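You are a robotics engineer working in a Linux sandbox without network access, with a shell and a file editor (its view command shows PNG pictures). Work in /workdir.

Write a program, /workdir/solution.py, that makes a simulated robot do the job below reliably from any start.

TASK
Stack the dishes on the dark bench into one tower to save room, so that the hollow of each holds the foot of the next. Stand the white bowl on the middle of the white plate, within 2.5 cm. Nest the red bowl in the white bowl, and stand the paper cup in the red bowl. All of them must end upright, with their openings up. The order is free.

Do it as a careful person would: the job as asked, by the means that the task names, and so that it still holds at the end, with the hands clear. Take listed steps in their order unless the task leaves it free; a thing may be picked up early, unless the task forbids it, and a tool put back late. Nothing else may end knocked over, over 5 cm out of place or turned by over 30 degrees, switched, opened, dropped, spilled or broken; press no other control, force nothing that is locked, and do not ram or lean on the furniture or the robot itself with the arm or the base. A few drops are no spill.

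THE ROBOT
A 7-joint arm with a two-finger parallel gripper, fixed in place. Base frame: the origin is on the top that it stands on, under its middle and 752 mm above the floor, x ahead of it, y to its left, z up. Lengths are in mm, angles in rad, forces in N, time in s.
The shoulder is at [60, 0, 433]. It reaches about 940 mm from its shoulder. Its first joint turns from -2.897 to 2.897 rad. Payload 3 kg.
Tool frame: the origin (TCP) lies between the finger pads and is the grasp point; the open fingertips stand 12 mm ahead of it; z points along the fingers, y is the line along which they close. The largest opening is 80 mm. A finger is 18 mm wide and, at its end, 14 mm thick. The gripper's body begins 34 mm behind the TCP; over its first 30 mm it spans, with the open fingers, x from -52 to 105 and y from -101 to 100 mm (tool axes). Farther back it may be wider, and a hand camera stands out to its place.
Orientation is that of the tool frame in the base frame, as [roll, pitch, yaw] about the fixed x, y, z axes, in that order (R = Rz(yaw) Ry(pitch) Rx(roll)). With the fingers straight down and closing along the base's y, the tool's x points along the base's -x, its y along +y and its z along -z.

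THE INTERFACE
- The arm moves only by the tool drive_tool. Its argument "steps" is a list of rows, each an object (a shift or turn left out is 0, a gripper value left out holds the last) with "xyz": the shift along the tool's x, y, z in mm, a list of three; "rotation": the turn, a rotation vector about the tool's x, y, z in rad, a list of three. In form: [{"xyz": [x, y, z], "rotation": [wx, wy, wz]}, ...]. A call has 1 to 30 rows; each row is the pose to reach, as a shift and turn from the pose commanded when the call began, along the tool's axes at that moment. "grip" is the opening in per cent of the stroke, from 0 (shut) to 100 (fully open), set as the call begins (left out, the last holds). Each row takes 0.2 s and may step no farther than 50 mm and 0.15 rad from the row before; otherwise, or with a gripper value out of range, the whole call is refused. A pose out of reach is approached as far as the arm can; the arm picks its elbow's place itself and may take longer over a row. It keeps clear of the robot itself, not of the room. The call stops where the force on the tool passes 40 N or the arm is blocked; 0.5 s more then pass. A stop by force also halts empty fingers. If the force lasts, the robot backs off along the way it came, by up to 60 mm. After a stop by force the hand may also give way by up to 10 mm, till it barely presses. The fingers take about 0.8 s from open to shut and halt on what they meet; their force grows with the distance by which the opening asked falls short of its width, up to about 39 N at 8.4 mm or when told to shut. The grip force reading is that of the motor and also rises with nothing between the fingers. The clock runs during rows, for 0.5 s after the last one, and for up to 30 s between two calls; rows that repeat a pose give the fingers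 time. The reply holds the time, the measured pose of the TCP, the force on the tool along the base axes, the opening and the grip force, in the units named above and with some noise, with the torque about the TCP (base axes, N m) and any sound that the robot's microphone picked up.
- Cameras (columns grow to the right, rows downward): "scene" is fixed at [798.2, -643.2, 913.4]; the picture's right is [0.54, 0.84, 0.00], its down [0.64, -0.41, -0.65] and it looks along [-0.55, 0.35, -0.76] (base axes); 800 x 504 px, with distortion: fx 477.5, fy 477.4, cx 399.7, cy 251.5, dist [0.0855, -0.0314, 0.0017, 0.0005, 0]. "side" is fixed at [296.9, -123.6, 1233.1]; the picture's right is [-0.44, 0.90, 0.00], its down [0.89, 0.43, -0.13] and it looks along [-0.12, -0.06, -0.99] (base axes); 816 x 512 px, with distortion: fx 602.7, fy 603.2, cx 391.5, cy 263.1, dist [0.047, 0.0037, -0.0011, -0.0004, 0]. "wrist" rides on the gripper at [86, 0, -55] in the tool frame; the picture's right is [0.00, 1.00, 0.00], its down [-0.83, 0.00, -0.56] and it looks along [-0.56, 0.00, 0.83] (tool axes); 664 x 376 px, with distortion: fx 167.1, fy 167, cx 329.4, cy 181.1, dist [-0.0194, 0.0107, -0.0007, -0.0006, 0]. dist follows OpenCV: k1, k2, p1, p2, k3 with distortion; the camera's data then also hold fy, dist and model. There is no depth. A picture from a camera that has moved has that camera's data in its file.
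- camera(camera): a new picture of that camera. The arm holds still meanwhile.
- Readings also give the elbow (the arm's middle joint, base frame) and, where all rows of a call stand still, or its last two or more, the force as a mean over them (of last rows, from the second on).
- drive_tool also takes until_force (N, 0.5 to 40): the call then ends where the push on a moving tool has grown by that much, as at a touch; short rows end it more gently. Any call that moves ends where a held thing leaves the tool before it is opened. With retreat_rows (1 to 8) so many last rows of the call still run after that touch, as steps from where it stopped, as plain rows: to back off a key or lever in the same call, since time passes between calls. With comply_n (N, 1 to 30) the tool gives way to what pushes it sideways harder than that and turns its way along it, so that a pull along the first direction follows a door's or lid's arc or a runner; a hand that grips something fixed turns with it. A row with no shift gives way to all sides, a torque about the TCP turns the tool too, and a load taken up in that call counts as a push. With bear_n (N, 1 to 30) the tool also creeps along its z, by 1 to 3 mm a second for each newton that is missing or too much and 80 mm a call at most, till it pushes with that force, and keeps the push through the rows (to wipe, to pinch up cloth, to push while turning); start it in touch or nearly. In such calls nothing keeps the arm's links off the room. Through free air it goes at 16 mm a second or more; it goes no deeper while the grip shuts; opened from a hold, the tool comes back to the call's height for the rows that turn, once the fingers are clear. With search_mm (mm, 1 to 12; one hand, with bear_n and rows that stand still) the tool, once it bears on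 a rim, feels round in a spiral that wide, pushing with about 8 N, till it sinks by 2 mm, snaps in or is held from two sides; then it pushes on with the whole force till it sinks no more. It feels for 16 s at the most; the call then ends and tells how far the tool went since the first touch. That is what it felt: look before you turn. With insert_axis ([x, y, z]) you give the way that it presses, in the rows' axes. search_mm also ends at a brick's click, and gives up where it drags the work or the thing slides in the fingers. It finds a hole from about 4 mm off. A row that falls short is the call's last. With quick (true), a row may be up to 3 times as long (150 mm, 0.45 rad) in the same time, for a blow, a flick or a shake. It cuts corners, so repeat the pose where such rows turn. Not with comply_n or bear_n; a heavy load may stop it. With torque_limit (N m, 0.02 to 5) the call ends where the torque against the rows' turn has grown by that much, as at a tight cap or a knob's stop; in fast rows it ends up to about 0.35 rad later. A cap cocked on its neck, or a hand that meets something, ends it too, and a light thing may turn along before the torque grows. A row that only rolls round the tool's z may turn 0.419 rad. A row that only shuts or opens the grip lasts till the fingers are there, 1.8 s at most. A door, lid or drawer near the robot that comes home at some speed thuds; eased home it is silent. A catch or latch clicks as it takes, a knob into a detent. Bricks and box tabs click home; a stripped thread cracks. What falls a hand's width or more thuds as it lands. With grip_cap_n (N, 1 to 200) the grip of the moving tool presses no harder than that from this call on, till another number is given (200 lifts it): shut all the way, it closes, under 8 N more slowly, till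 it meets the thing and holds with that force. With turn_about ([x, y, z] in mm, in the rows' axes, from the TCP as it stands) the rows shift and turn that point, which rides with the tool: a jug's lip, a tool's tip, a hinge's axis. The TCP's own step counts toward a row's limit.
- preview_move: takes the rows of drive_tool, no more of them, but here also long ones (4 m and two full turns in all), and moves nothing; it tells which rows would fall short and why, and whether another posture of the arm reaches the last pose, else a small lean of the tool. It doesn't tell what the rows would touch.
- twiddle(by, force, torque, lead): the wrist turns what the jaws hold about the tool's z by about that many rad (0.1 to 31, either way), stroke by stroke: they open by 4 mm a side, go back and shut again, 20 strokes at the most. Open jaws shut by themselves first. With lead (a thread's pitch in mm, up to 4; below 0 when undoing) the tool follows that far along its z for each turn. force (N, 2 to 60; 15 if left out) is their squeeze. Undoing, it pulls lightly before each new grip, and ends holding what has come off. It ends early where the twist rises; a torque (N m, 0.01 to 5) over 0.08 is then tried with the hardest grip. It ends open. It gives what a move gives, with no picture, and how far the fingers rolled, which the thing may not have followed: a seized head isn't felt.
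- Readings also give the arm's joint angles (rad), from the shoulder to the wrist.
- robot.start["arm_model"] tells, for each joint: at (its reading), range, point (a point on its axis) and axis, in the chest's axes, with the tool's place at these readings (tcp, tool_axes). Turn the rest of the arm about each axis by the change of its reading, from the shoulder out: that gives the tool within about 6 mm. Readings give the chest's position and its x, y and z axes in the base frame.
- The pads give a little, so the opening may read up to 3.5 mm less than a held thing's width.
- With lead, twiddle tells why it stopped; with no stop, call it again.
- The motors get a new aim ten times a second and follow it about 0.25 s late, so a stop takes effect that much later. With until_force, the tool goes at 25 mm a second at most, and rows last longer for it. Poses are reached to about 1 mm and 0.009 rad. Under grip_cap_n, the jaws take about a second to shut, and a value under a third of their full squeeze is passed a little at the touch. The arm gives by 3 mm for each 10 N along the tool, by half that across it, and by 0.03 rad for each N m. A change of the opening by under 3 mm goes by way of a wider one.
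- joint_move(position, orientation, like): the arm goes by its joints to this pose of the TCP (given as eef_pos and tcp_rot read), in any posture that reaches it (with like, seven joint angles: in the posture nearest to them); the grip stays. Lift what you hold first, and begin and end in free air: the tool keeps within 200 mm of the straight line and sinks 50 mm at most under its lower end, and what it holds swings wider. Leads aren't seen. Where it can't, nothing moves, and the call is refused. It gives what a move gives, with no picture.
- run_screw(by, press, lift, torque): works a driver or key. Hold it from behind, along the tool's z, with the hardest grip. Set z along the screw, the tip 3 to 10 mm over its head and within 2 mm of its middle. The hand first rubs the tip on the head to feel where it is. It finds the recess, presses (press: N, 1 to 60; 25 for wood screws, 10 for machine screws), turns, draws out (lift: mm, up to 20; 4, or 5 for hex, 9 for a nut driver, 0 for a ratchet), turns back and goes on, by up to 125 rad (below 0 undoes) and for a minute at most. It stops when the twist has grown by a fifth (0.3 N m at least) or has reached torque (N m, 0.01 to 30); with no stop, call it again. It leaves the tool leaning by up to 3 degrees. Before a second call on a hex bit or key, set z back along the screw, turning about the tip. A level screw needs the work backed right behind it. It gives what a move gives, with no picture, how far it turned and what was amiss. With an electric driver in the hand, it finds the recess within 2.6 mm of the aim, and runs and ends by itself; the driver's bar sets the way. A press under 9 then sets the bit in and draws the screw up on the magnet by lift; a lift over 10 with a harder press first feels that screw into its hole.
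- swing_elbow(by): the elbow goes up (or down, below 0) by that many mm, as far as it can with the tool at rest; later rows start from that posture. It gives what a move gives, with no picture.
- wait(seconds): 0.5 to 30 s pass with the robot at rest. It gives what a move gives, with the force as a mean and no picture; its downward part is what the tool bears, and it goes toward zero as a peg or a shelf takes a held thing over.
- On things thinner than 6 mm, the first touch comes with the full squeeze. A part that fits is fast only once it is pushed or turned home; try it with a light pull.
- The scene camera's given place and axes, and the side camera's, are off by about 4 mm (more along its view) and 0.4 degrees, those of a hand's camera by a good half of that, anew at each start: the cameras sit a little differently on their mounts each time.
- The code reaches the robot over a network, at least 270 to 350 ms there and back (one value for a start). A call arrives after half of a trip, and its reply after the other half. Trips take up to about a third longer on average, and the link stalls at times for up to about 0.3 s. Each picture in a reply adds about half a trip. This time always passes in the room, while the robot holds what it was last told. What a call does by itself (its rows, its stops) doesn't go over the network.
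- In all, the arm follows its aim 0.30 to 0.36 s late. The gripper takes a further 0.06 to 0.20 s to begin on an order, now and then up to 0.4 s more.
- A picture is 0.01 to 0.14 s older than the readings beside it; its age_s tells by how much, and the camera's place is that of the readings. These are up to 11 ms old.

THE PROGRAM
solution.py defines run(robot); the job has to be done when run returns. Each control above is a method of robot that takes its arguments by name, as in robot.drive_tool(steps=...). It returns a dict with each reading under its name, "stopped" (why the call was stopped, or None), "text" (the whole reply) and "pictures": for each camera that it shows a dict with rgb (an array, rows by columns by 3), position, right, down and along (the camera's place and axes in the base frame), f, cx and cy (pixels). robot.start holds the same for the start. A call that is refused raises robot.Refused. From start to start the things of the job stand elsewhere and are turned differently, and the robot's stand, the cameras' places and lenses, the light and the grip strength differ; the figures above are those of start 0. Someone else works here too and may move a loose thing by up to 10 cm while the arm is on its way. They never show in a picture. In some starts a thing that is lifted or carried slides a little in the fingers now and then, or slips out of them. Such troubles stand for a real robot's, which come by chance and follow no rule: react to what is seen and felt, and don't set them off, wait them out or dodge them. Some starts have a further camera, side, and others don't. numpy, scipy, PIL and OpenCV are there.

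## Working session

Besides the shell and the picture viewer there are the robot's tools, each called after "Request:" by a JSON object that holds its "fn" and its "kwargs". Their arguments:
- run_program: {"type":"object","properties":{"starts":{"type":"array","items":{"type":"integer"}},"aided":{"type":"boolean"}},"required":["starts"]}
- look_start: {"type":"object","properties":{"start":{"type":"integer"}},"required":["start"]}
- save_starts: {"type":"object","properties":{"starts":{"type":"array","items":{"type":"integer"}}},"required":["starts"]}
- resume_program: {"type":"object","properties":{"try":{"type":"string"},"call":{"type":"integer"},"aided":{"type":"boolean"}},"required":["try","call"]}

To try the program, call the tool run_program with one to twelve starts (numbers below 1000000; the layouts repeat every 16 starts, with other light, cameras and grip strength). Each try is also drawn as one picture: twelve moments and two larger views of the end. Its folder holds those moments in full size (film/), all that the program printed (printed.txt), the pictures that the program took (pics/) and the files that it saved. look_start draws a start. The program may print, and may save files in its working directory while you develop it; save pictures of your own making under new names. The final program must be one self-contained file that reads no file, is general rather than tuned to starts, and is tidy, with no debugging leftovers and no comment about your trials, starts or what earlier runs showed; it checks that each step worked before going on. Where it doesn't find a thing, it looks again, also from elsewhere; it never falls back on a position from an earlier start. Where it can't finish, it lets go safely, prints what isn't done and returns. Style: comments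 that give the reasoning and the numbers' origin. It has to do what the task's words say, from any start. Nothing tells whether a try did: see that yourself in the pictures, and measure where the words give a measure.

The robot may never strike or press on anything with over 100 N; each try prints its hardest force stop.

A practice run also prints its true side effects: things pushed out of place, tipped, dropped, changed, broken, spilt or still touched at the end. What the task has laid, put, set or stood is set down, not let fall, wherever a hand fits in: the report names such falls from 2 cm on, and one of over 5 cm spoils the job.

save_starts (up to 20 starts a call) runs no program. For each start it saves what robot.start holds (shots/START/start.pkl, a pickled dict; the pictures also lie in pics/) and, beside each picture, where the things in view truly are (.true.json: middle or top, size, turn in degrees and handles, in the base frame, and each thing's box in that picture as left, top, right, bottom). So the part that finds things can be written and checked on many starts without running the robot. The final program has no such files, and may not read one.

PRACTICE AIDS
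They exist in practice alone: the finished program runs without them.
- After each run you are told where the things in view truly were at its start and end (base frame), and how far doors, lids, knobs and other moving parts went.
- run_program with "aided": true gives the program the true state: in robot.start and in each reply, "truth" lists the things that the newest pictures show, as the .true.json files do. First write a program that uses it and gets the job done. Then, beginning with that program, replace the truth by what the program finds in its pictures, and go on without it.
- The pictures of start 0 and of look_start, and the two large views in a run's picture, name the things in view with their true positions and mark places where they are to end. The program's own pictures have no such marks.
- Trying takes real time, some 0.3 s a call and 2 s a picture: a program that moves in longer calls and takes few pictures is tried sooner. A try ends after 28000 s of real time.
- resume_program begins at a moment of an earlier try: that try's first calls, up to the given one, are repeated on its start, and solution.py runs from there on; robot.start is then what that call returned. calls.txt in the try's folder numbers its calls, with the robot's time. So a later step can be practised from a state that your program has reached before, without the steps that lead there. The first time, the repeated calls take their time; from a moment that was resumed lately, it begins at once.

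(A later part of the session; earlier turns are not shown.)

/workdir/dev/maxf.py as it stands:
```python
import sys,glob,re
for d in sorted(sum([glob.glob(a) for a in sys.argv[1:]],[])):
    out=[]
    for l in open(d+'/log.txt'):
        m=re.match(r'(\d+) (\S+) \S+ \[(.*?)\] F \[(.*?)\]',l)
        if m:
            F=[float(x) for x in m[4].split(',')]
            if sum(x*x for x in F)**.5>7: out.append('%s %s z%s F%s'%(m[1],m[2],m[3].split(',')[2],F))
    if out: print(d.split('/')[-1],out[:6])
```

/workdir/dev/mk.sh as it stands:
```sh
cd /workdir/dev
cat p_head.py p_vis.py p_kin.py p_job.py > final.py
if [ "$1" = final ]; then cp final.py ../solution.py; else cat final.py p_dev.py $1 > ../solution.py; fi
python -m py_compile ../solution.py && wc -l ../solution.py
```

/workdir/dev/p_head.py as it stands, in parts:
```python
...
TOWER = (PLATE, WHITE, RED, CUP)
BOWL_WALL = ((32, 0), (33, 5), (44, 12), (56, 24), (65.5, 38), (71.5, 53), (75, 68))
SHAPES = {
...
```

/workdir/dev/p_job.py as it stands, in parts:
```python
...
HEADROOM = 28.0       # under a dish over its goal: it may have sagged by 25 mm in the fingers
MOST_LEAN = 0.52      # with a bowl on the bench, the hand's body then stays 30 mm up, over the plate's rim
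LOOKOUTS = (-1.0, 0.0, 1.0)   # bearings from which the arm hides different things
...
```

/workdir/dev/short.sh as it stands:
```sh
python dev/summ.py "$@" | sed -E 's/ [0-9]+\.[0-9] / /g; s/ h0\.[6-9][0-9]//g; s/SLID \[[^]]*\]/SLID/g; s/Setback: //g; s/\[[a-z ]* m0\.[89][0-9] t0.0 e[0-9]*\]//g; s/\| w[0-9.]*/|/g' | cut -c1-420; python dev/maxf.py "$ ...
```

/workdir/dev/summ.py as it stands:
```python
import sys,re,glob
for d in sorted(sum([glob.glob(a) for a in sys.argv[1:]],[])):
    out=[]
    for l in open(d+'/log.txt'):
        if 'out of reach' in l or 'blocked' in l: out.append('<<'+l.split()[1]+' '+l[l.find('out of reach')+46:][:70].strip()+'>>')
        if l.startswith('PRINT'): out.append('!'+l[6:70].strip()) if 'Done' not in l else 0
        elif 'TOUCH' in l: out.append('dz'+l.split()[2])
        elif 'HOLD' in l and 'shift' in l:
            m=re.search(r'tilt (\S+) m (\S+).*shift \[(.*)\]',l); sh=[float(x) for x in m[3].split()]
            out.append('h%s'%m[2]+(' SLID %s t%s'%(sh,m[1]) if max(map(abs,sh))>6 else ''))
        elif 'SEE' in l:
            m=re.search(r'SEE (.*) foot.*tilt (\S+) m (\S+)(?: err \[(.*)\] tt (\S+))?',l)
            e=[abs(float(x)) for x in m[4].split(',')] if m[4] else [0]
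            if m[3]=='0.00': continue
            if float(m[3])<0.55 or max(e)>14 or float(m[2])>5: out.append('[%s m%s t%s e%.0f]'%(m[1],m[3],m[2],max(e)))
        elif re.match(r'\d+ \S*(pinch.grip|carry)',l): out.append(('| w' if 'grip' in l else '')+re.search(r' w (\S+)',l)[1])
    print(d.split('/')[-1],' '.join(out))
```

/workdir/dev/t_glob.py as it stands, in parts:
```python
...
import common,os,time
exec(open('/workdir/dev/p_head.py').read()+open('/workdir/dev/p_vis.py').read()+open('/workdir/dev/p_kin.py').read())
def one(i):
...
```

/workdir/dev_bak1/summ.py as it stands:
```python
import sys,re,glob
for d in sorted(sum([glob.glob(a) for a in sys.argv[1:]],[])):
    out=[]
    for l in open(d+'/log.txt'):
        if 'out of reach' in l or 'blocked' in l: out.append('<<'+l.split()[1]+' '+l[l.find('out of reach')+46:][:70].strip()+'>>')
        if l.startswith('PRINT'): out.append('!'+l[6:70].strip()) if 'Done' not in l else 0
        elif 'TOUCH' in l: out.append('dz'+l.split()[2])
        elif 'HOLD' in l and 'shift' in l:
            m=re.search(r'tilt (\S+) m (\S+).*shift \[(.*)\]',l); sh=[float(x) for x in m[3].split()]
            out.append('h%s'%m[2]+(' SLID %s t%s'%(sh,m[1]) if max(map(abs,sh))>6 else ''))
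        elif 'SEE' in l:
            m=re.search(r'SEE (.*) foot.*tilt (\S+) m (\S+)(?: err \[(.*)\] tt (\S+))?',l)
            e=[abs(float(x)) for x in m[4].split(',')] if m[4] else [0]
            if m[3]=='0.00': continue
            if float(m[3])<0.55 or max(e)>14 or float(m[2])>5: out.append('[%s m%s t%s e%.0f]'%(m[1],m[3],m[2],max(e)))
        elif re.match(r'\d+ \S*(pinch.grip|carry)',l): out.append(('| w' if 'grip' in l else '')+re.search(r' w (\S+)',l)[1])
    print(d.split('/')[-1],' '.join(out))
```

Request:
{"fn": "run_program", "kwargs": {"starts": [424,425,426,427,428,429,430,431,432,433,434,435], "aided": true}}

```text
start 424: the program ran to its end; ended at 130 s after 56 calls; force stops 0; side effects: none; picture: runs/045_start424/film.png
truly, at the start (base frame, mm): basting bowl middle [333.0, 105.0, 34.0], turned 130.0 degrees; serving plate middle [624.0, 100.0, 13.0], turned -1.0 degrees; dip bowl middle [927.0, 166.0, 34.0], turned -110.0 degrees; paper cup middle [846.0, -110.0, 56.0], turned -43.0 degrees; lifting hook middle [122.0, -318.0, 7.0], turned 176.0 degrees
truly, at the end (base frame, mm): basting bowl middle [621.0, 99.0, 39.0], turned 121.0 degrees; serving plate middle [624.0, 100.0, 13.0], turned -1.0 degrees; dip bowl middle [624.0, 98.0, 64.0], turned -127.0 degrees; paper cup middle [623.0, 95.0, 94.0], turned -37.0 degrees
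truly, parts that move: yellow lighter trigger slides from 0 (shut) to 9 (open) mm: -0 at the start, -0 to -0 on the way, -0 at the end
Done: plate, white bowl, red bowl and paper cup stand in one tower.

start 425: the program ran to its end; ended at 141 s after 60 calls; force stops 0; side effects: none; picture: runs/045_start425/film.png
truly, at the start (base frame, mm): basting bowl middle [383.0, 176.0, 34.0], turned -140.0 degrees; serving plate middle [351.0, -87.0, 13.0], turned -87.0 degrees; dip bowl middle [332.0, -449.0, 34.0], turned -92.0 degrees; paper cup middle [83.0, -417.0, 56.0], turned 156.0 degrees; gas lighter middle [-248.0, -477.0, 12.0], turned -157.0 degrees
truly, at the end (base frame, mm): basting bowl middle [351.0, -86.0, 39.0], turned -172.0 degrees; serving plate middle [351.0, -87.0, 13.0], turned -87.0 degrees; dip bowl middle [350.0, -86.0, 64.0], turned -43.0 degrees; paper cup middle [348.0, -91.0, 94.0], turned -117.0 degrees
Done: plate, white bowl, red bowl and paper cup stand in one tower.

start 426: the program ran to its end; ended at 137 s after 56 calls; force stops 0; side effects: none; picture: runs/045_start426/film.png
truly, at the start (base frame, mm): basting bowl middle [283.0, 317.0, 34.0], turned -141.0 degrees; serving plate middle [266.0, -31.0, 13.0], turned -101.0 degrees; dip bowl middle [391.0, -302.0, 34.0], turned 73.0 degrees; paper cup middle [121.0, -272.0, 56.0], turned 26.0 degrees
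truly, at the end (base frame, mm): basting bowl middle [265.0, -34.0, 39.0], turned 158.0 degrees; serving plate middle [266.0, -31.0, 13.0], turned -101.0 degrees; dip bowl middle [262.0, -33.0, 64.0], turned 107.0 degrees; paper cup middle [263.0, -29.0, 94.0], turned 94.0 degrees
truly, parts that move: yellow lighter trigger slides from 0 (shut) to 9 (open) mm: -0 at the start, -0 to -0 on the way, -0 at the end
Done: plate, white bowl, red bowl and paper cup stand in one tower.

start 427: the program ran to its end; ended at 151 s after 60 calls; force stops 0; side effects: none; picture: runs/045_start427/film.png
truly, at the start (base frame, mm): basting bowl middle [876.0, 212.0, 34.0], turned 54.0 degrees; serving plate middle [432.0, 222.0, 13.0], turned 87.0 degrees; dip bowl middle [372.0, -40.0, 34.0], turned 15.0 degrees; paper cup middle [293.0, 462.0, 56.0], turned 176.0 degrees
truly, at the end (base frame, mm): basting bowl middle [433.0, 221.0, 39.0], turned -2.0 degrees; serving plate middle [432.0, 222.0, 13.0], turned 87.0 degrees; dip bowl middle [433.0, 223.0, 64.0], turned 48.0 degrees; paper cup middle [432.0, 222.0, 94.0], turned 139.0 degrees
truly, parts that move: yellow lighter trigger slides from 0 (shut) to 9 (open) mm: -0 at the start, -0 to -0 on the way, -0 at the end
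Done: plate, white bowl, red bowl and paper cup stand in one tower.

start 428: the program ran to its end; ended at 143 s after 60 calls; force stops 0; side effects: none; picture: runs/045_start428/film.png
truly, at the start (base frame, mm): basting bowl middle [258.0, 540.0, 34.0], turned -73.0 degrees; serving plate middle [315.0, 181.0, 13.0], turned -12.0 degrees; dip bowl middle [424.0, -89.0, 34.0], turned -39.0 degrees; paper cup middle [191.0, -185.0, 56.0], turned 19.0 degrees
truly, at the end (base frame, mm): basting bowl middle [312.0, 181.0, 39.0], turned -108.0 degrees; serving plate middle [315.0, 181.0, 13.0], turned -12.0 degrees; dip bowl middle [311.0, 182.0, 64.0], turned 12.0 degrees; paper cup middle [313.0, 180.0, 94.0], turned 111.0 degrees
truly, parts that move: yellow lighter trigger slides from 0 (shut) to 9 (open) mm: -0 at the start, -0 to -0 on the way, -0 at the end
Done: plate, white bowl, red bowl and paper cup stand in one tower.

start 429: the program ran to its end; ended at 164 s after 61 calls; force stops 0; side effects: none; picture: runs/045_start429/film.png
truly, at the start (base frame, mm): basting bowl middle [18.0, -481.0, 34.0], turned 176.0 degrees; serving plate middle [224.0, -241.0, 13.0], turned -81.0 degrees; dip bowl middle [53.0, 312.0, 34.0], turned 38.0 degrees; paper cup middle [363.0, 129.0, 56.0], turned -76.0 degrees; lifting hook middle [418.0, -578.0, 7.0], turned -94.0 degrees
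truly, at the end (base frame, mm): basting bowl middle [222.0, -241.0, 39.0], turned -152.0 degrees; serving plate middle [224.0, -241.0, 13.0], turned -81.0 degrees; dip bowl middle [222.0, -239.0, 64.0], turned -111.0 degrees; paper cup middle [221.0, -240.0, 94.0], turned -155.0 degrees; lifting hook middle [418.0, -578.0, 7.0], turned -94.0 degrees
truly, parts that move: yellow lighter trigger slides from 0 (shut) to 9 (open) mm: -0 at the start, -0 to -0 on the way, -0 at the end
Done: plate, white bowl, red bowl and paper cup stand in one tower.

start 430: the program ran to its end; ended at 132 s after 54 calls; force stops 0; side effects: none; picture: runs/045_start430/film.png
truly, at the start (base frame, mm): basting bowl middle [400.0, 49.0, 34.0], turned -74.0 degrees; serving plate middle [535.0, 295.0, 13.0], turned 53.0 degrees; dip bowl middle [683.0, 609.0, 34.0], turned 46.0 degrees; paper cup middle [750.0, 119.0, 56.0], turned -148.0 degrees
truly, at the end (base frame, mm): basting bowl middle [535.0, 295.0, 39.0], turned -49.0 degrees; serving plate middle [535.0, 295.0, 13.0], turned 53.0 degrees; dip bowl middle [535.0, 294.0, 64.0], turned 43.0 degrees; paper cup middle [534.0, 294.0, 94.0], turned -128.0 degrees
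truly, parts that move: yellow lighter trigger slides from 0 (shut) to 9 (open) mm: -0 at the start, -0 to -0 on the way, -0 at the end
Done: plate, white bowl, red bowl and paper cup stand in one tower.

start 431: the program ran to its end; ended at 151 s after 59 calls; force stops 0; side effects: none; picture: runs/045_start431/film.png
truly, at the start (base frame, mm): basting bowl middle [189.0, -406.0, 34.0], turned 114.0 degrees; serving plate middle [358.0, -83.0, 13.0], turned -28.0 degrees; dip bowl middle [102.0, 372.0, 34.0], turned -23.0 degrees; paper cup middle [396.0, 194.0, 56.0], turned -166.0 degrees; lifting hook middle [468.0, -528.0, 7.0], turned -94.0 degrees; frying pot middle [788.0, -428.0, 194.0], turned 93.0 degrees
truly, at the end (base frame, mm): basting bowl middle [360.0, -82.0, 39.0], turned 170.0 degrees; serving plate middle [358.0, -83.0, 13.0], turned -28.0 degrees; dip bowl middle [361.0, -82.0, 64.0], turned -130.0 degrees; paper cup middle [363.0, -81.0, 94.0], turned 145.0 degrees; lifting hook middle [468.0, -528.0, 7.0], turned -94.0 degrees
truly, parts that move: yellow lighter trigger slides from 0 (shut) to 9 (open) mm: -0 at the start, -0 to -0 on the way, -0 at the end
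Done: plate, white bowl, red bowl and paper cup stand in one tower.

start 432: the program ran to its end; ended at 142 s after 56 calls; force stops 0; side effects: none; picture: runs/045_start432/film.png
truly, at the start (base frame, mm): basting bowl middle [277.0, 105.0, 34.0], turned 10.0 degrees; serving plate middle [101.0, -313.0, 13.0], turned -40.0 degrees; dip bowl middle [296.0, -630.0, 34.0], turned -141.0 degrees; paper cup middle [97.0, -630.0, 56.0], turned -72.0 degrees; gas lighter middle [-348.0, -677.0, 12.0], turned -157.0 degrees; yellow lighter trigger middle [-324.0, -660.0, 12.0], slid to -0.0 (shut 0.0, open 9.0)
truly, at the end (base frame, mm): basting bowl middle [103.0, -312.0, 39.0], turned -91.0 degrees; serving plate middle [101.0, -313.0, 13.0], turned -40.0 degrees; dip bowl middle [104.0, -314.0, 64.0], turned -173.0 degrees; paper cup middle [103.0, -315.0, 94.0], turned -62.0 degrees
truly, parts that move: yellow lighter trigger slides from 0 (shut) to 9 (open) mm: -0 at the start, -0 to -0 on the way, -0 at the end
Done: plate, white bowl, red bowl and paper cup stand in one tower.

start 433: the program ran to its end; ended at 136 s after 56 calls; force stops 0; side effects: none; picture: runs/045_start433/film.png
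truly, at the start (base frame, mm): basting bowl middle [180.0, 360.0, 34.0], turned -53.0 degrees; serving plate middle [440.0, 34.0, 13.0], turned 139.0 degrees; dip bowl middle [569.0, -201.0, 34.0], turned -63.0 degrees; paper cup middle [335.0, -145.0, 56.0], turned -140.0 degrees; gas lighter middle [233.0, -583.0, 12.0], turned -112.0 degrees
truly, at the end (base frame, mm): basting bowl middle [440.0, 35.0, 39.0], turned -119.0 degrees; serving plate middle [440.0, 34.0, 13.0], turned 139.0 degrees; dip bowl middle [440.0, 36.0, 64.0], turned -37.0 degrees; paper cup middle [440.0, 33.0, 94.0], turned -103.0 degrees
truly, parts that move: yellow lighter trigger slides from 0 (shut) to 9 (open) mm: -0 at the start, -0 to -0 on the way, -0 at the end
Done: plate, white bowl, red bowl and paper cup stand in one tower.

start 434: the program ran to its end; ended at 137 s after 59 calls; force stops 0; side effects: none; picture: runs/045_start434/film.png
truly, at the start (base frame, mm): basting bowl middle [305.0, 157.0, 34.0], turned 9.0 degrees; serving plate middle [399.0, 448.0, 13.0], turned 122.0 degrees; dip bowl middle [648.0, 663.0, 34.0], turned -60.0 degrees; paper cup middle [705.0, 378.0, 56.0], turned 162.0 degrees
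truly, at the end (base frame, mm): basting bowl middle [399.0, 446.0, 39.0], turned 28.0 degrees; serving plate middle [399.0, 448.0, 13.0], turned 123.0 degrees; dip bowl middle [399.0, 446.0, 64.0], turned -42.0 degrees; paper cup middle [399.0, 445.0, 94.0], turned 176.0 degrees
truly, parts that move: yellow lighter trigger slides from 0 (shut) to 9 (open) mm: -0 at the start, -0 to -0 on the way, -0 at the end
Done: plate, white bowl, red bowl and paper cup stand in one tower.

start 435: the program ran to its end; ended at 143 s after 60 calls; force stops 0; side effects: none; picture: runs/045_start435/film.png
truly, at the start (base frame, mm): basting bowl middle [371.0, 280.0, 34.0], turned 30.0 degrees; serving plate middle [325.0, -198.0, 13.0], turned -169.0 degrees; dip bowl middle [391.0, -463.0, 34.0], turned -27.0 degrees; paper cup middle [37.0, -354.0, 56.0], turned -129.0 degrees
truly, at the end (base frame, mm): basting bowl middle [324.0, -201.0, 39.0], turned -49.0 degrees; serving plate middle [325.0, -198.0, 13.0], turned -169.0 degrees; dip bowl middle [323.0, -203.0, 64.0], turned -3.0 degrees; paper cup middle [320.0, -206.0, 94.0], turned -70.0 degrees
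truly, parts that move: yellow lighter trigger slides from 0 (shut) to 9 (open) mm: -0 at the start, -0 to -0 on the way, -0 at the end
Done: plate, white bowl, red bowl and paper cup stand in one tower.
```

```bash
cd /workdir && sh dev/short.sh 'runs/045_*' | grep -E "SLID|!|\[|<<"; grep -v best runs/044_start418/log.txt | grep -B5 -A16 "swung" | sed 's/ \[[-0-9., ]*\]  *$//' | cut -c1-190
```

```text
045_start424 | SLID t6.5 dz-0.6 | dz7.0 | dz-1.2
045_start425 | SLID t4.9 dz0.4 | SLID t1.5 dz6.1 | dz2.1
045_start426 | dz1.7 | dz8.4 | [red bowl m0.51 t0.0 e2] dz-3.4
045_start427 | dz0.4 | [white bowl m0.54 t0.0 e5] dz7.1 | dz-1.5
045_start429  | SLID t5.0 dz0.2 | dz3.1 | dz-2.2
045_start433 | dz-0.1 | dz6.0 | SLID t1.8 dz-2.1
14 advance.pinch.grip 36.5 [410.2, 89.8, 49.6] F [0.28, 0.14, 0.03] T [0.0, 0.06, -0.01] w 10.6 21.4
   HOLD white bowl foot [340.0, 94.4, -0.0] tilt 0.0 m 0.89 err [6.0, -5.6, -0.0] tt 0 
15 advance.carry 40.2 [431.9, 244.0, 94.3] F [-0.2, -0.3, -0.6] T [0.06, -0.18, 0.04] w 15.2 21.9
16 PIC wrist
   HOLD white bowl foot [401.6, 223.5, 20.9] tilt 26.8 m 0.91 err [7.3, -3.7, 2.3] tt 26 shift [ 12.9 -40.4  12. ]
PRINT Setback: the white bowl has swung round in the fingers.
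17 let_go.carry 44.0 [391.8, 99.4, 118.2] F [0.1, -0.4, -3.4] T [0.0, -0.21, -0.02] w 15.1 22.0
18 PIC wrist
   HOLD white bowl foot [340.8, 94.8, 52.7] tilt 12.0 m 0.82 err [6.8, -5.2, -1.0] tt 13 shift [-1.1 -0.2  1.3]
19 let_go.lower.lower 46.9 [391.4, 98.6, 117.5] F [0.1, 0.5, -3.3] T [0.01, -0.21, 0.03] w 15.1 22.1
20 let_go.lower.lower 49.3 [390.6, 99.1, 83.9] F [0.1, -0.2, -3.4] T [0.02, -0.19, -0.01] w 15.1 21.9
21 let_go.lower.lower 53.6 [390.9, 99.1, 50.5] F [0.5, -1.0, -0.5] T [-0.01, -0.11, -0.02] w 12.4 21.7
   TOUCH dz -15.1 True
   SEE white bowl foot [340.0, 94.4, -0.0] tilt 0.0 m 0.00 err [13.0, -6.6, -53.0] tt 13
22 let_go.release.grip 55.6 [390.8, 99.1, 50.4] F [-0.03, 0.03, -0.27] T [0.0, 0.03, 0.01] w 24.5 0.1
23 let_go.release.withdraw 57.2 [412.8, 95.8, 89.4] F [-0.3, 0.0, -0.5] T [0.0, -0.01, -0.01] w 24.5 0.1
24 let_go.release.withdraw 58.5 [412.7, 96.0, 138.9] F [-0.6, 0.6, 0.6] T [0.04, -0.02, -0.02] w 48.2 0.1
25 advance.approach.travel 63.8 [414.2, 164.1, 155.5] F [0.4, 0.3, 0.4] T [0.02, 0.01, 0.03] w 48.2 0.1
26 PIC wrist
   SEE white bowl foot [329.4, 100.1, 1.5] tilt 0.8 m 0.90 err [7.8, 0.1, 1.5] tt 0
   SEE white bowl foot [329.4, 100.1, 0.0] tilt 0.8 m 0.90 err [7.8, 0.1, -0.0] tt 0
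27 advance.approach 65.9 [390.0, 159.8, 98.4] F [0.1, 0.3, -0.6] T [-0.01, -0.01, -0.03] w 48.2 0.0
```

```bash
cd /workdir && python - <<'EOF'
def sub(path, old, new):
    s=open(path).read()
    assert s.count(old)==1,(path,old,s.count(old))
    open(path,'w').write(s.replace(old,new))
sub('dev/p_head.py',"BOWL_WALL = (","# From the dishes' sizes (plate 240 x 26, bowls 150 x 68, cup 90 x 112) and their pictured profiles.\nBOWL_WALL = (")
sub('dev/p_job.py',"MOST_LEAN = 0.52      # with a bowl on the bench, the hand's body then stays 30 mm up, over the plate's rim","MOST_LEAN = 0.52      # with a bowl on the bench, the hand's body is then 29 mm up, over the plate's rim")
EOF
sh dev/mk.sh final; awk 'length>120' solution.py | wc -l; grep -n -E "_log|_PICS|truth|pickle|open\(" solution.py; md5sum solution.py; cp solution.py dev/final_046.py
```

```text
1160 ../solution.py
0
b6a42f62467920c71f2d1ec7d3081ae7  solution.py
```

Request:
{"fn": "run_program", "kwargs": {"starts": [500,501,502,503,504,505,506,507,508,509,510,511]}}

```text
start 500: the program ran to its end; ended at 136 s after 55 calls; force stops 0; side effects: none; picture: runs/046_start500/film.png
truly, at the start (base frame, mm): basting bowl middle [59.0, 511.0, 34.0], turned -94.0 degrees; serving plate middle [336.0, 195.0, 13.0], turned -1.0 degrees; dip bowl middle [625.0, -49.0, 34.0], turned -161.0 degrees; paper cup middle [390.0, -177.0, 56.0], turned 31.0 degrees
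truly, at the end (base frame, mm): basting bowl middle [338.0, 194.0, 39.0], turned -146.0 degrees; serving plate middle [336.0, 195.0, 13.0], turned -1.0 degrees; dip bowl middle [338.0, 192.0, 64.0], turned -114.0 degrees; paper cup middle [337.0, 190.0, 94.0], turned 100.0 degrees
truly, parts that move: yellow lighter trigger slides from 0 (shut) to 9 (open) mm: -0 at the start, -0 to -0 on the way, -0 at the end
Done: plate, white bowl, red bowl and paper cup stand in one tower.

start 501: the program ran to its end; ended at 161 s after 61 calls; force stops 0; side effects: none; picture: runs/046_start501/film.png
truly, at the start (base frame, mm): basting bowl middle [57.0, 363.0, 34.0], turned 118.0 degrees; serving plate middle [318.0, 78.0, 13.0], turned -24.0 degrees; dip bowl middle [434.0, -307.0, 34.0], turned -42.0 degrees; paper cup middle [168.0, -306.0, 56.0], turned -20.0 degrees
truly, at the end (base frame, mm): basting bowl middle [316.0, 81.0, 39.0], turned 51.0 degrees; serving plate middle [318.0, 78.0, 13.0], turned -24.0 degrees; dip bowl middle [315.0, 80.0, 64.0], turned 12.0 degrees; paper cup middle [315.0, 75.0, 94.0], turned 71.0 degrees
truly, parts that move: yellow lighter trigger slides from 0 (shut) to 9 (open) mm: -0 at the start, -0 to -0 on the way, -0 at the end
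Done: plate, white bowl, red bowl and paper cup stand in one tower.

start 502: the program ran to its end; ended at 132 s after 56 calls; force stops 0; side effects: none; picture: runs/046_start502/film.png
truly, at the start (base frame, mm): basting bowl middle [641.0, 341.0, 34.0], turned -25.0 degrees; serving plate middle [511.0, 106.0, 13.0], turned 63.0 degrees; dip bowl middle [208.0, -249.0, 34.0], turned -148.0 degrees; paper cup middle [293.0, 304.0, 56.0], turned -8.0 degrees; lifting hook middle [467.0, 634.0, 7.0], turned 41.0 degrees
truly, at the end (base frame, mm): basting bowl middle [512.0, 103.0, 39.0], turned -44.0 degrees; serving plate middle [511.0, 106.0, 13.0], turned 63.0 degrees; dip bowl middle [510.0, 102.0, 64.0], turned -76.0 degrees; paper cup middle [510.0, 103.0, 94.0], turned -48.0 degrees
Done: plate, white bowl, red bowl and paper cup stand in one tower.

start 503: the program ran to its end; ended at 127 s after 55 calls; force stops 0; side effects: none; picture: runs/046_start503/film.png
truly, at the start (base frame, mm): basting bowl middle [189.0, -242.0, 34.0], turned -165.0 degrees; serving plate middle [530.0, -343.0, 13.0], turned -46.0 degrees; dip bowl middle [724.0, -571.0, 34.0], turned 1.0 degrees; paper cup middle [236.0, -592.0, 56.0], turned -79.0 degrees
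truly, at the end (base frame, mm): basting bowl middle [532.0, -342.0, 39.0], turned -135.0 degrees; serving plate middle [530.0, -343.0, 13.0], turned -46.0 degrees; dip bowl middle [533.0, -344.0, 64.0], turned -13.0 degrees; paper cup middle [532.0, -346.0, 94.0], turned -33.0 degrees
truly, parts that move: yellow lighter trigger slides from 0 (shut) to 9 (open) mm: -0 at the start, -0 to -0 on the way, -0 at the end
Done: plate, white bowl, red bowl and paper cup stand in one tower.

start 504: the program ran to its end; ended at 142 s after 54 calls; force stops 0; side effects: none; picture: runs/046_start504/film.png
truly, at the start (base frame, mm): basting bowl middle [333.0, 105.0, 34.0], turned 130.0 degrees; serving plate middle [624.0, 100.0, 13.0], turned -1.0 degrees; dip bowl middle [927.0, 166.0, 34.0], turned -110.0 degrees; paper cup middle [846.0, -110.0, 56.0], turned -43.0 degrees
truly, at the end (base frame, mm): basting bowl middle [623.0, 99.0, 39.0], turned 119.0 degrees; serving plate middle [624.0, 100.0, 13.0], turned -1.0 degrees; dip bowl middle [626.0, 99.0, 64.0], turned -94.0 degrees; paper cup middle [627.0, 99.0, 94.0], turned -24.0 degrees
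Done: plate, white bowl, red bowl and paper cup stand in one tower.

start 505: the program ran to its end; ended at 135 s after 55 calls; force stops 0; side effects: none; picture: runs/046_start505/film.png
truly, at the start (base frame, mm): basting bowl middle [383.0, 176.0, 34.0], turned -140.0 degrees; serving plate middle [351.0, -87.0, 13.0], turned -87.0 degrees; dip bowl middle [332.0, -449.0, 34.0], turned -92.0 degrees; paper cup middle [83.0, -417.0, 56.0], turned 156.0 degrees
truly, at the end (base frame, mm): basting bowl middle [352.0, -82.0, 39.0], turned 178.0 degrees; serving plate middle [351.0, -87.0, 13.0], turned -87.0 degrees; dip bowl middle [350.0, -80.0, 64.0], turned -48.0 degrees; paper cup middle [351.0, -81.0, 94.0], turned -136.0 degrees
truly, parts that move: yellow lighter trigger slides from 0 (shut) to 9 (open) mm: -0 at the start, -0 to -0 on the way, -0 at the end
Done: plate, white bowl, red bowl and paper cup stand in one tower.

start 506: the program ran to its end; ended at 150 s after 61 calls; force stops 0; side effects: none; picture: runs/046_start506/film.png
truly, at the start (base frame, mm): basting bowl middle [283.0, 317.0, 34.0], turned -141.0 degrees; serving plate middle [266.0, -31.0, 13.0], turned -101.0 degrees; dip bowl middle [391.0, -302.0, 34.0], turned 73.0 degrees; paper cup middle [121.0, -272.0, 56.0], turned 26.0 degrees
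truly, at the end (base frame, mm): basting bowl middle [267.0, -30.0, 39.0], turned 150.0 degrees; serving plate middle [266.0, -31.0, 13.0], turned -101.0 degrees; dip bowl middle [264.0, -28.0, 64.0], turned 107.0 degrees; paper cup middle [264.0, -27.0, 94.0], turned 97.0 degrees
truly, parts that move: yellow lighter trigger slides from 0 (shut) to 9 (open) mm: -0 at the start, -0 to -0 on the way, -0 at the end
Done: plate, white bowl, red bowl and paper cup stand in one tower.

start 507: the program ran to its end; ended at 138 s after 56 calls; force stops 0; side effects: none; picture: runs/046_start507/film.png
truly, at the start (base frame, mm): basting bowl middle [876.0, 212.0, 34.0], turned 54.0 degrees; serving plate middle [432.0, 222.0, 13.0], turned 87.0 degrees; dip bowl middle [372.0, -40.0, 34.0], turned 15.0 degrees; paper cup middle [293.0, 462.0, 56.0], turned 176.0 degrees
truly, at the end (base frame, mm): basting bowl middle [432.0, 223.0, 39.0], turned 36.0 degrees; serving plate middle [432.0, 222.0, 13.0], turned 87.0 degrees; dip bowl middle [430.0, 225.0, 64.0], turned 52.0 degrees; paper cup middle [429.0, 226.0, 94.0], turned 148.0 degrees
truly, parts that move: yellow lighter trigger slides from 0 (shut) to 9 (open) mm: -0 at the start, -0 to -0 on the way, -0 at the end
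Done: plate, white bowl, red bowl and paper cup stand in one tower.

start 508: the program ran to its end; ended at 139 s after 60 calls; force stops 0; side effects: none; picture: runs/046_start508/film.png
truly, at the start (base frame, mm): basting bowl middle [258.0, 540.0, 34.0], turned -73.0 degrees; serving plate middle [315.0, 181.0, 13.0], turned -12.0 degrees; dip bowl middle [424.0, -89.0, 34.0], turned -39.0 degrees; paper cup middle [191.0, -185.0, 56.0], turned 19.0 degrees; lifting hook middle [-68.0, 728.0, 7.0], turned 86.0 degrees
truly, at the end (base frame, mm): basting bowl middle [316.0, 181.0, 39.0], turned -97.0 degrees; serving plate middle [315.0, 181.0, 13.0], turned -12.0 degrees; dip bowl middle [316.0, 178.0, 64.0], turned 9.0 degrees; paper cup middle [313.0, 182.0, 94.0], turned 103.0 degrees
Done: plate, white bowl, red bowl and paper cup stand in one tower.

start 509: the program ran to its end; ended at 157 s after 57 calls; force stops 0; side effects: none; picture: runs/046_start509/film.png
truly, at the start (base frame, mm): basting bowl middle [18.0, -481.0, 34.0], turned 176.0 degrees; serving plate middle [224.0, -241.0, 13.0], turned -81.0 degrees; dip bowl middle [53.0, 312.0, 34.0], turned 38.0 degrees; paper cup middle [363.0, 129.0, 56.0], turned -76.0 degrees; lifting hook middle [418.0, -578.0, 7.0], turned -94.0 degrees
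truly, at the end (base frame, mm): basting bowl middle [227.0, -240.0, 39.0], turned -145.0 degrees; serving plate middle [224.0, -241.0, 13.0], turned -81.0 degrees; dip bowl middle [227.0, -238.0, 64.0], turned -112.0 degrees; paper cup middle [227.0, -238.0, 94.0], turned -153.0 degrees; lifting hook middle [418.0, -578.0, 7.0], turned -94.0 degrees
truly, parts that move: yellow lighter trigger slides from 0 (shut) to 9 (open) mm: -0 at the start, -0 to -0 on the way, -0 at the end
Done: plate, white bowl, red bowl and paper cup stand in one tower.

start 510: the program ran to its end; ended at 134 s after 59 calls; force stops 0; side effects: none; picture: runs/046_start510/film.png
truly, at the start (base frame, mm): basting bowl middle [400.0, 49.0, 34.0], turned -74.0 degrees; serving plate middle [535.0, 295.0, 13.0], turned 53.0 degrees; dip bowl middle [683.0, 609.0, 34.0], turned 46.0 degrees; paper cup middle [750.0, 119.0, 56.0], turned -148.0 degrees
truly, at the end (base frame, mm): basting bowl middle [535.0, 297.0, 39.0], turned -51.0 degrees; serving plate middle [535.0, 295.0, 13.0], turned 53.0 degrees; dip bowl middle [538.0, 297.0, 64.0], turned 21.0 degrees; paper cup middle [537.0, 299.0, 94.0], turned -126.0 degrees
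truly, parts that move: yellow lighter trigger slides from 0 (shut) to 9 (open) mm: -0 at the start, -0 to -0 on the way, -0 at the end
Done: plate, white bowl, red bowl and paper cup stand in one tower.

start 511: the program ran to its end; ended at 147 s after 58 calls; force stops 0; side effects: none; picture: runs/046_start511/film.png
truly, at the start (base frame, mm): basting bowl middle [189.0, -406.0, 34.0], turned 114.0 degrees; serving plate middle [358.0, -83.0, 13.0], turned -28.0 degrees; dip bowl middle [102.0, 372.0, 34.0], turned -23.0 degrees; paper cup middle [396.0, 194.0, 56.0], turned -166.0 degrees; gas lighter middle [648.0, 377.0, 12.0], turned 23.0 degrees; yellow lighter trigger middle [624.0, 360.0, 12.0], slid to -0.0 (shut 0.0, open 9.0)
truly, at the end (base frame, mm): basting bowl middle [360.0, -85.0, 39.0], turned 168.0 degrees; serving plate middle [358.0, -83.0, 13.0], turned -28.0 degrees; dip bowl middle [359.0, -84.0, 64.0], turned -125.0 degrees; paper cup middle [360.0, -84.0, 94.0], turned 149.0 degrees; lifting hook middle [468.0, -528.0, 7.0], turned -94.0 degrees
truly, parts that move: yellow lighter trigger slides from 0 (shut) to 9 (open) mm: -0 at the start, -0 to -0 on the way, -0 at the end
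Done: plate, white bowl, red bowl and paper cup stand in one tower.
```

Request:
{"fn": "run_program", "kwargs": {"starts": [64000,128001,240002,352003,480008,512011,640014,720007,800012,880010,960005,999986]}}

```text
start 64000: the program ran to its end; ended at 130 s after 54 calls; force stops 0; side effects: none; picture: runs/047_start64000/film.png
truly, at the start (base frame, mm): basting bowl middle [277.0, 105.0, 34.0], turned 10.0 degrees; serving plate middle [101.0, -313.0, 13.0], turned -40.0 degrees; dip bowl middle [296.0, -630.0, 34.0], turned -141.0 degrees; paper cup middle [97.0, -630.0, 56.0], turned -72.0 degrees
truly, at the end (base frame, mm): basting bowl middle [101.0, -310.0, 39.0], turned -94.0 degrees; serving plate middle [101.0, -313.0, 13.0], turned -40.0 degrees; dip bowl middle [99.0, -308.0, 64.0], turned -176.0 degrees; paper cup middle [96.0, -309.0, 96.0], turned -64.0 degrees
truly, parts that move: yellow lighter trigger slides from 0 (shut) to 9 (open) mm: -0 at the start, -0 to -0 on the way, -0 at the end
Done: plate, white bowl, red bowl and paper cup stand in one tower.

start 128001: the program ran to its end; ended at 133 s after 56 calls; force stops 0; side effects: none; picture: runs/047_start128001/film.png
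truly, at the start (base frame, mm): basting bowl middle [180.0, 360.0, 34.0], turned -53.0 degrees; serving plate middle [440.0, 34.0, 13.0], turned 139.0 degrees; dip bowl middle [569.0, -201.0, 34.0], turned -63.0 degrees; paper cup middle [335.0, -145.0, 56.0], turned -140.0 degrees
truly, at the end (base frame, mm): basting bowl middle [442.0, 31.0, 39.0], turned -124.0 degrees; serving plate middle [440.0, 34.0, 13.0], turned 139.0 degrees; dip bowl middle [442.0, 29.0, 64.0], turned -39.0 degrees; paper cup middle [442.0, 27.0, 94.0], turned -108.0 degrees
truly, parts that move: yellow lighter trigger slides from 0 (shut) to 9 (open) mm: -0 at the start, -0 to -0 on the way, -0 at the end
Done: plate, white bowl, red bowl and paper cup stand in one tower.

start 240002: the program ran to its end; ended at 133 s after 54 calls; force stops 0; side effects: none; picture: runs/047_start240002/film.png
truly, at the start (base frame, mm): basting bowl middle [306.0, 157.0, 34.0], turned 9.0 degrees; serving plate middle [399.0, 448.0, 13.0], turned 122.0 degrees; dip bowl middle [649.0, 662.0, 34.0], turned -60.0 degrees; paper cup middle [705.0, 378.0, 56.0], turned 162.0 degrees
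truly, at the end (base frame, mm): basting bowl middle [398.0, 446.0, 39.0], turned 32.0 degrees; serving plate middle [399.0, 448.0, 13.0], turned 122.0 degrees; dip bowl middle [400.0, 447.0, 64.0], turned -36.0 degrees; paper cup middle [401.0, 447.0, 94.0], turned -177.0 degrees
truly, parts that move: yellow lighter trigger slides from 0 (shut) to 9 (open) mm: -0 at the start, -0 to -0 on the way, -0 at the end
Done: plate, white bowl, red bowl and paper cup stand in one tower.

start 352003: the program ran to its end; ended at 139 s after 59 calls; force stops 0; side effects: none; picture: runs/047_start352003/film.png
truly, at the start (base frame, mm): basting bowl middle [371.0, 280.0, 34.0], turned 30.0 degrees; serving plate middle [325.0, -198.0, 13.0], turned -169.0 degrees; dip bowl middle [391.0, -463.0, 34.0], turned -27.0 degrees; paper cup middle [37.0, -354.0, 56.0], turned -129.0 degrees
truly, at the end (base frame, mm): basting bowl middle [327.0, -198.0, 39.0], turned -38.0 degrees; serving plate middle [325.0, -198.0, 13.0], turned -169.0 degrees; dip bowl middle [324.0, -196.0, 64.0], turned -6.0 degrees; paper cup middle [323.0, -199.0, 94.0], turned -72.0 degrees
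truly, parts that move: yellow lighter trigger slides from 0 (shut) to 9 (open) mm: -0 at the start, -0 to -0 on the way, -0 at the end
Done: plate, white bowl, red bowl and paper cup stand in one tower.

start 480008: the program ran to its end; ended at 146 s after 58 calls; force stops 0; side effects: none; picture: runs/047_start480008/film.png
truly, at the start (base frame, mm): basting bowl middle [333.0, 105.0, 34.0], turned 130.0 degrees; serving plate middle [624.0, 100.0, 13.0], turned -1.0 degrees; dip bowl middle [927.0, 166.0, 34.0], turned -110.0 degrees; paper cup middle [846.0, -110.0, 56.0], turned -43.0 degrees
truly, at the end (base frame, mm): basting bowl middle [626.0, 98.0, 39.0], turned 135.0 degrees; serving plate middle [624.0, 100.0, 13.0], turned -1.0 degrees; dip bowl middle [629.0, 96.0, 64.0], turned -125.0 degrees; paper cup middle [629.0, 95.0, 94.0], turned -27.0 degrees
truly, parts that move: yellow lighter trigger slides from 0 (shut) to 9 (open) mm: -0 at the start, -0 to -0 on the way, -0 at the end
Done: plate, white bowl, red bowl and paper cup stand in one tower.

start 512011: the program ran to its end; ended at 129 s after 55 calls; force stops 0; side effects: none; picture: runs/047_start512011/film.png
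truly, at the start (base frame, mm): basting bowl middle [876.0, 212.0, 34.0], turned 54.0 degrees; serving plate middle [432.0, 222.0, 13.0], turned 87.0 degrees; dip bowl middle [372.0, -40.0, 34.0], turned 15.0 degrees; paper cup middle [293.0, 462.0, 56.0], turned 176.0 degrees
truly, at the end (base frame, mm): basting bowl middle [432.0, 223.0, 39.0], turned 129.0 degrees; serving plate middle [432.0, 222.0, 13.0], turned 87.0 degrees; dip bowl middle [429.0, 224.0, 64.0], turned 56.0 degrees; paper cup middle [429.0, 225.0, 94.0], turned 146.0 degrees
truly, parts that move: yellow lighter trigger slides from 0 (shut) to 9 (open) mm: -0 at the start, -0 to -0 on the way, -0 at the end
Done: plate, white bowl, red bowl and paper cup stand in one tower.

start 640014: the program ran to its end; ended at 153 s after 69 calls; force stops 0; side effects: none; picture: runs/047_start640014/film.png
truly, at the start (base frame, mm): basting bowl middle [400.0, 49.0, 34.0], turned -74.0 degrees; serving plate middle [535.0, 295.0, 13.0], turned 53.0 degrees; dip bowl middle [683.0, 609.0, 34.0], turned 46.0 degrees; paper cup middle [750.0, 119.0, 56.0], turned -148.0 degrees
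truly, at the end (base frame, mm): basting bowl middle [536.0, 295.0, 39.0], turned -45.0 degrees; serving plate middle [535.0, 295.0, 13.0], turned 53.0 degrees; dip bowl middle [536.0, 294.0, 64.0], turned 1.0 degrees; paper cup middle [538.0, 290.0, 94.0], turned -137.0 degrees
truly, parts that move: yellow lighter trigger slides from 0 (shut) to 9 (open) mm: -0 at the start, -0 to -0 on the way, -0 at the end
Setback: the white bowl slipped out of the fingers.
Done: plate, white bowl, red bowl and paper cup stand in one tower.

start 720007: the program ran to its end; ended at 191 s after 85 calls; force stops 0; side effects: none; picture: runs/047_start720007/film.png
truly, at the start (base frame, mm): basting bowl middle [189.0, -242.0, 34.0], turned -165.0 degrees; serving plate middle [530.0, -343.0, 13.0], turned -46.0 degrees; dip bowl middle [724.0, -571.0, 34.0], turned 1.0 degrees; paper cup middle [236.0, -592.0, 56.0], turned -79.0 degrees
truly, at the end (base frame, mm): basting bowl middle [530.0, -341.0, 39.0], turned -135.0 degrees; serving plate middle [530.0, -343.0, 13.0], turned -46.0 degrees; dip bowl middle [531.0, -342.0, 64.0], turned -5.0 degrees; paper cup middle [527.0, -344.0, 94.0], turned -41.0 degrees
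truly, parts that move: yellow lighter trigger slides from 0 (shut) to 9 (open) mm: -0 at the start, -0 to -0 on the way, -0 at the end
Setback: the red bowl has swung round in the fingers.
Setback: the paper cup slipped out of the fingers.
Done: plate, white bowl, red bowl and paper cup stand in one tower.

start 800012: the program ran to its end; ended at 142 s after 55 calls; force stops 0; side effects: none; picture: runs/047_start800012/film.png
truly, at the start (base frame, mm): basting bowl middle [258.0, 540.0, 34.0], turned -73.0 degrees; serving plate middle [315.0, 181.0, 13.0], turned -12.0 degrees; dip bowl middle [424.0, -89.0, 34.0], turned -39.0 degrees; paper cup middle [191.0, -185.0, 56.0], turned 19.0 degrees
truly, at the end (base frame, mm): basting bowl middle [315.0, 181.0, 39.0], turned -108.0 degrees; serving plate middle [315.0, 181.0, 13.0], turned -12.0 degrees; dip bowl middle [315.0, 180.0, 64.0], turned 10.0 degrees; paper cup middle [312.0, 183.0, 94.0], turned 109.0 degrees
Done: plate, white bowl, red bowl and paper cup stand in one tower.

start 880010: the program ran to its end; ended at 143 s after 55 calls; force stops 0; side effects: none; picture: runs/047_start880010/film.png
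truly, at the start (base frame, mm): basting bowl middle [283.0, 317.0, 34.0], turned -141.0 degrees; serving plate middle [266.0, -31.0, 13.0], turned -101.0 degrees; dip bowl middle [391.0, -302.0, 34.0], turned 73.0 degrees; paper cup middle [121.0, -272.0, 56.0], turned 26.0 degrees
truly, at the end (base frame, mm): basting bowl middle [264.0, -33.0, 39.0], turned 152.0 degrees; serving plate middle [266.0, -31.0, 13.0], turned -101.0 degrees; dip bowl middle [262.0, -31.0, 64.0], turned 103.0 degrees; paper cup middle [263.0, -28.0, 94.0], turned 89.0 degrees
truly, parts that move: yellow lighter trigger slides from 0 (shut) to 9 (open) mm: -0 at the start, -0 to -0 on the way, -0 at the end
Done: plate, white bowl, red bowl and paper cup stand in one tower.

start 960005: the program ran to its end; ended at 138 s after 56 calls; force stops 0; side effects: none; picture: runs/047_start960005/film.png
truly, at the start (base frame, mm): basting bowl middle [57.0, 363.0, 34.0], turned 117.0 degrees; serving plate middle [318.0, 78.0, 13.0], turned -24.0 degrees; dip bowl middle [433.0, -308.0, 34.0], turned -42.0 degrees; paper cup middle [168.0, -306.0, 56.0], turned -20.0 degrees
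truly, at the end (base frame, mm): basting bowl middle [320.0, 78.0, 39.0], turned 39.0 degrees; serving plate middle [318.0, 78.0, 13.0], turned -24.0 degrees; dip bowl middle [317.0, 76.0, 64.0], turned 16.0 degrees; paper cup middle [315.0, 79.0, 94.0], turned 69.0 degrees
truly, parts that move: yellow lighter trigger slides from 0 (shut) to 9 (open) mm: -0 at the start, -0 to -0 on the way, -0 at the end
Done: plate, white bowl, red bowl and paper cup stand in one tower.

start 999986: the program ran to its end; ended at 131 s after 54 calls; force stops 0; side effects: none; picture: runs/047_start999986/film.png
truly, at the start (base frame, mm): basting bowl middle [306.0, 157.0, 34.0], turned 9.0 degrees; serving plate middle [399.0, 448.0, 13.0], turned 122.0 degrees; dip bowl middle [649.0, 662.0, 34.0], turned -60.0 degrees; paper cup middle [705.0, 378.0, 56.0], turned 162.0 degrees
truly, at the end (base frame, mm): basting bowl middle [399.0, 447.0, 39.0], turned 25.0 degrees; serving plate middle [399.0, 448.0, 13.0], turned 122.0 degrees; dip bowl middle [400.0, 451.0, 64.0], turned -35.0 degrees; paper cup middle [401.0, 453.0, 94.0], turned -172.0 degrees
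truly, parts that move: yellow lighter trigger slides from 0 (shut) to 9 (open) mm: -0 at the start, -0 to -0 on the way, -0 at the end
Done: plate, white bowl, red bowl and paper cup stand in one tower.
```

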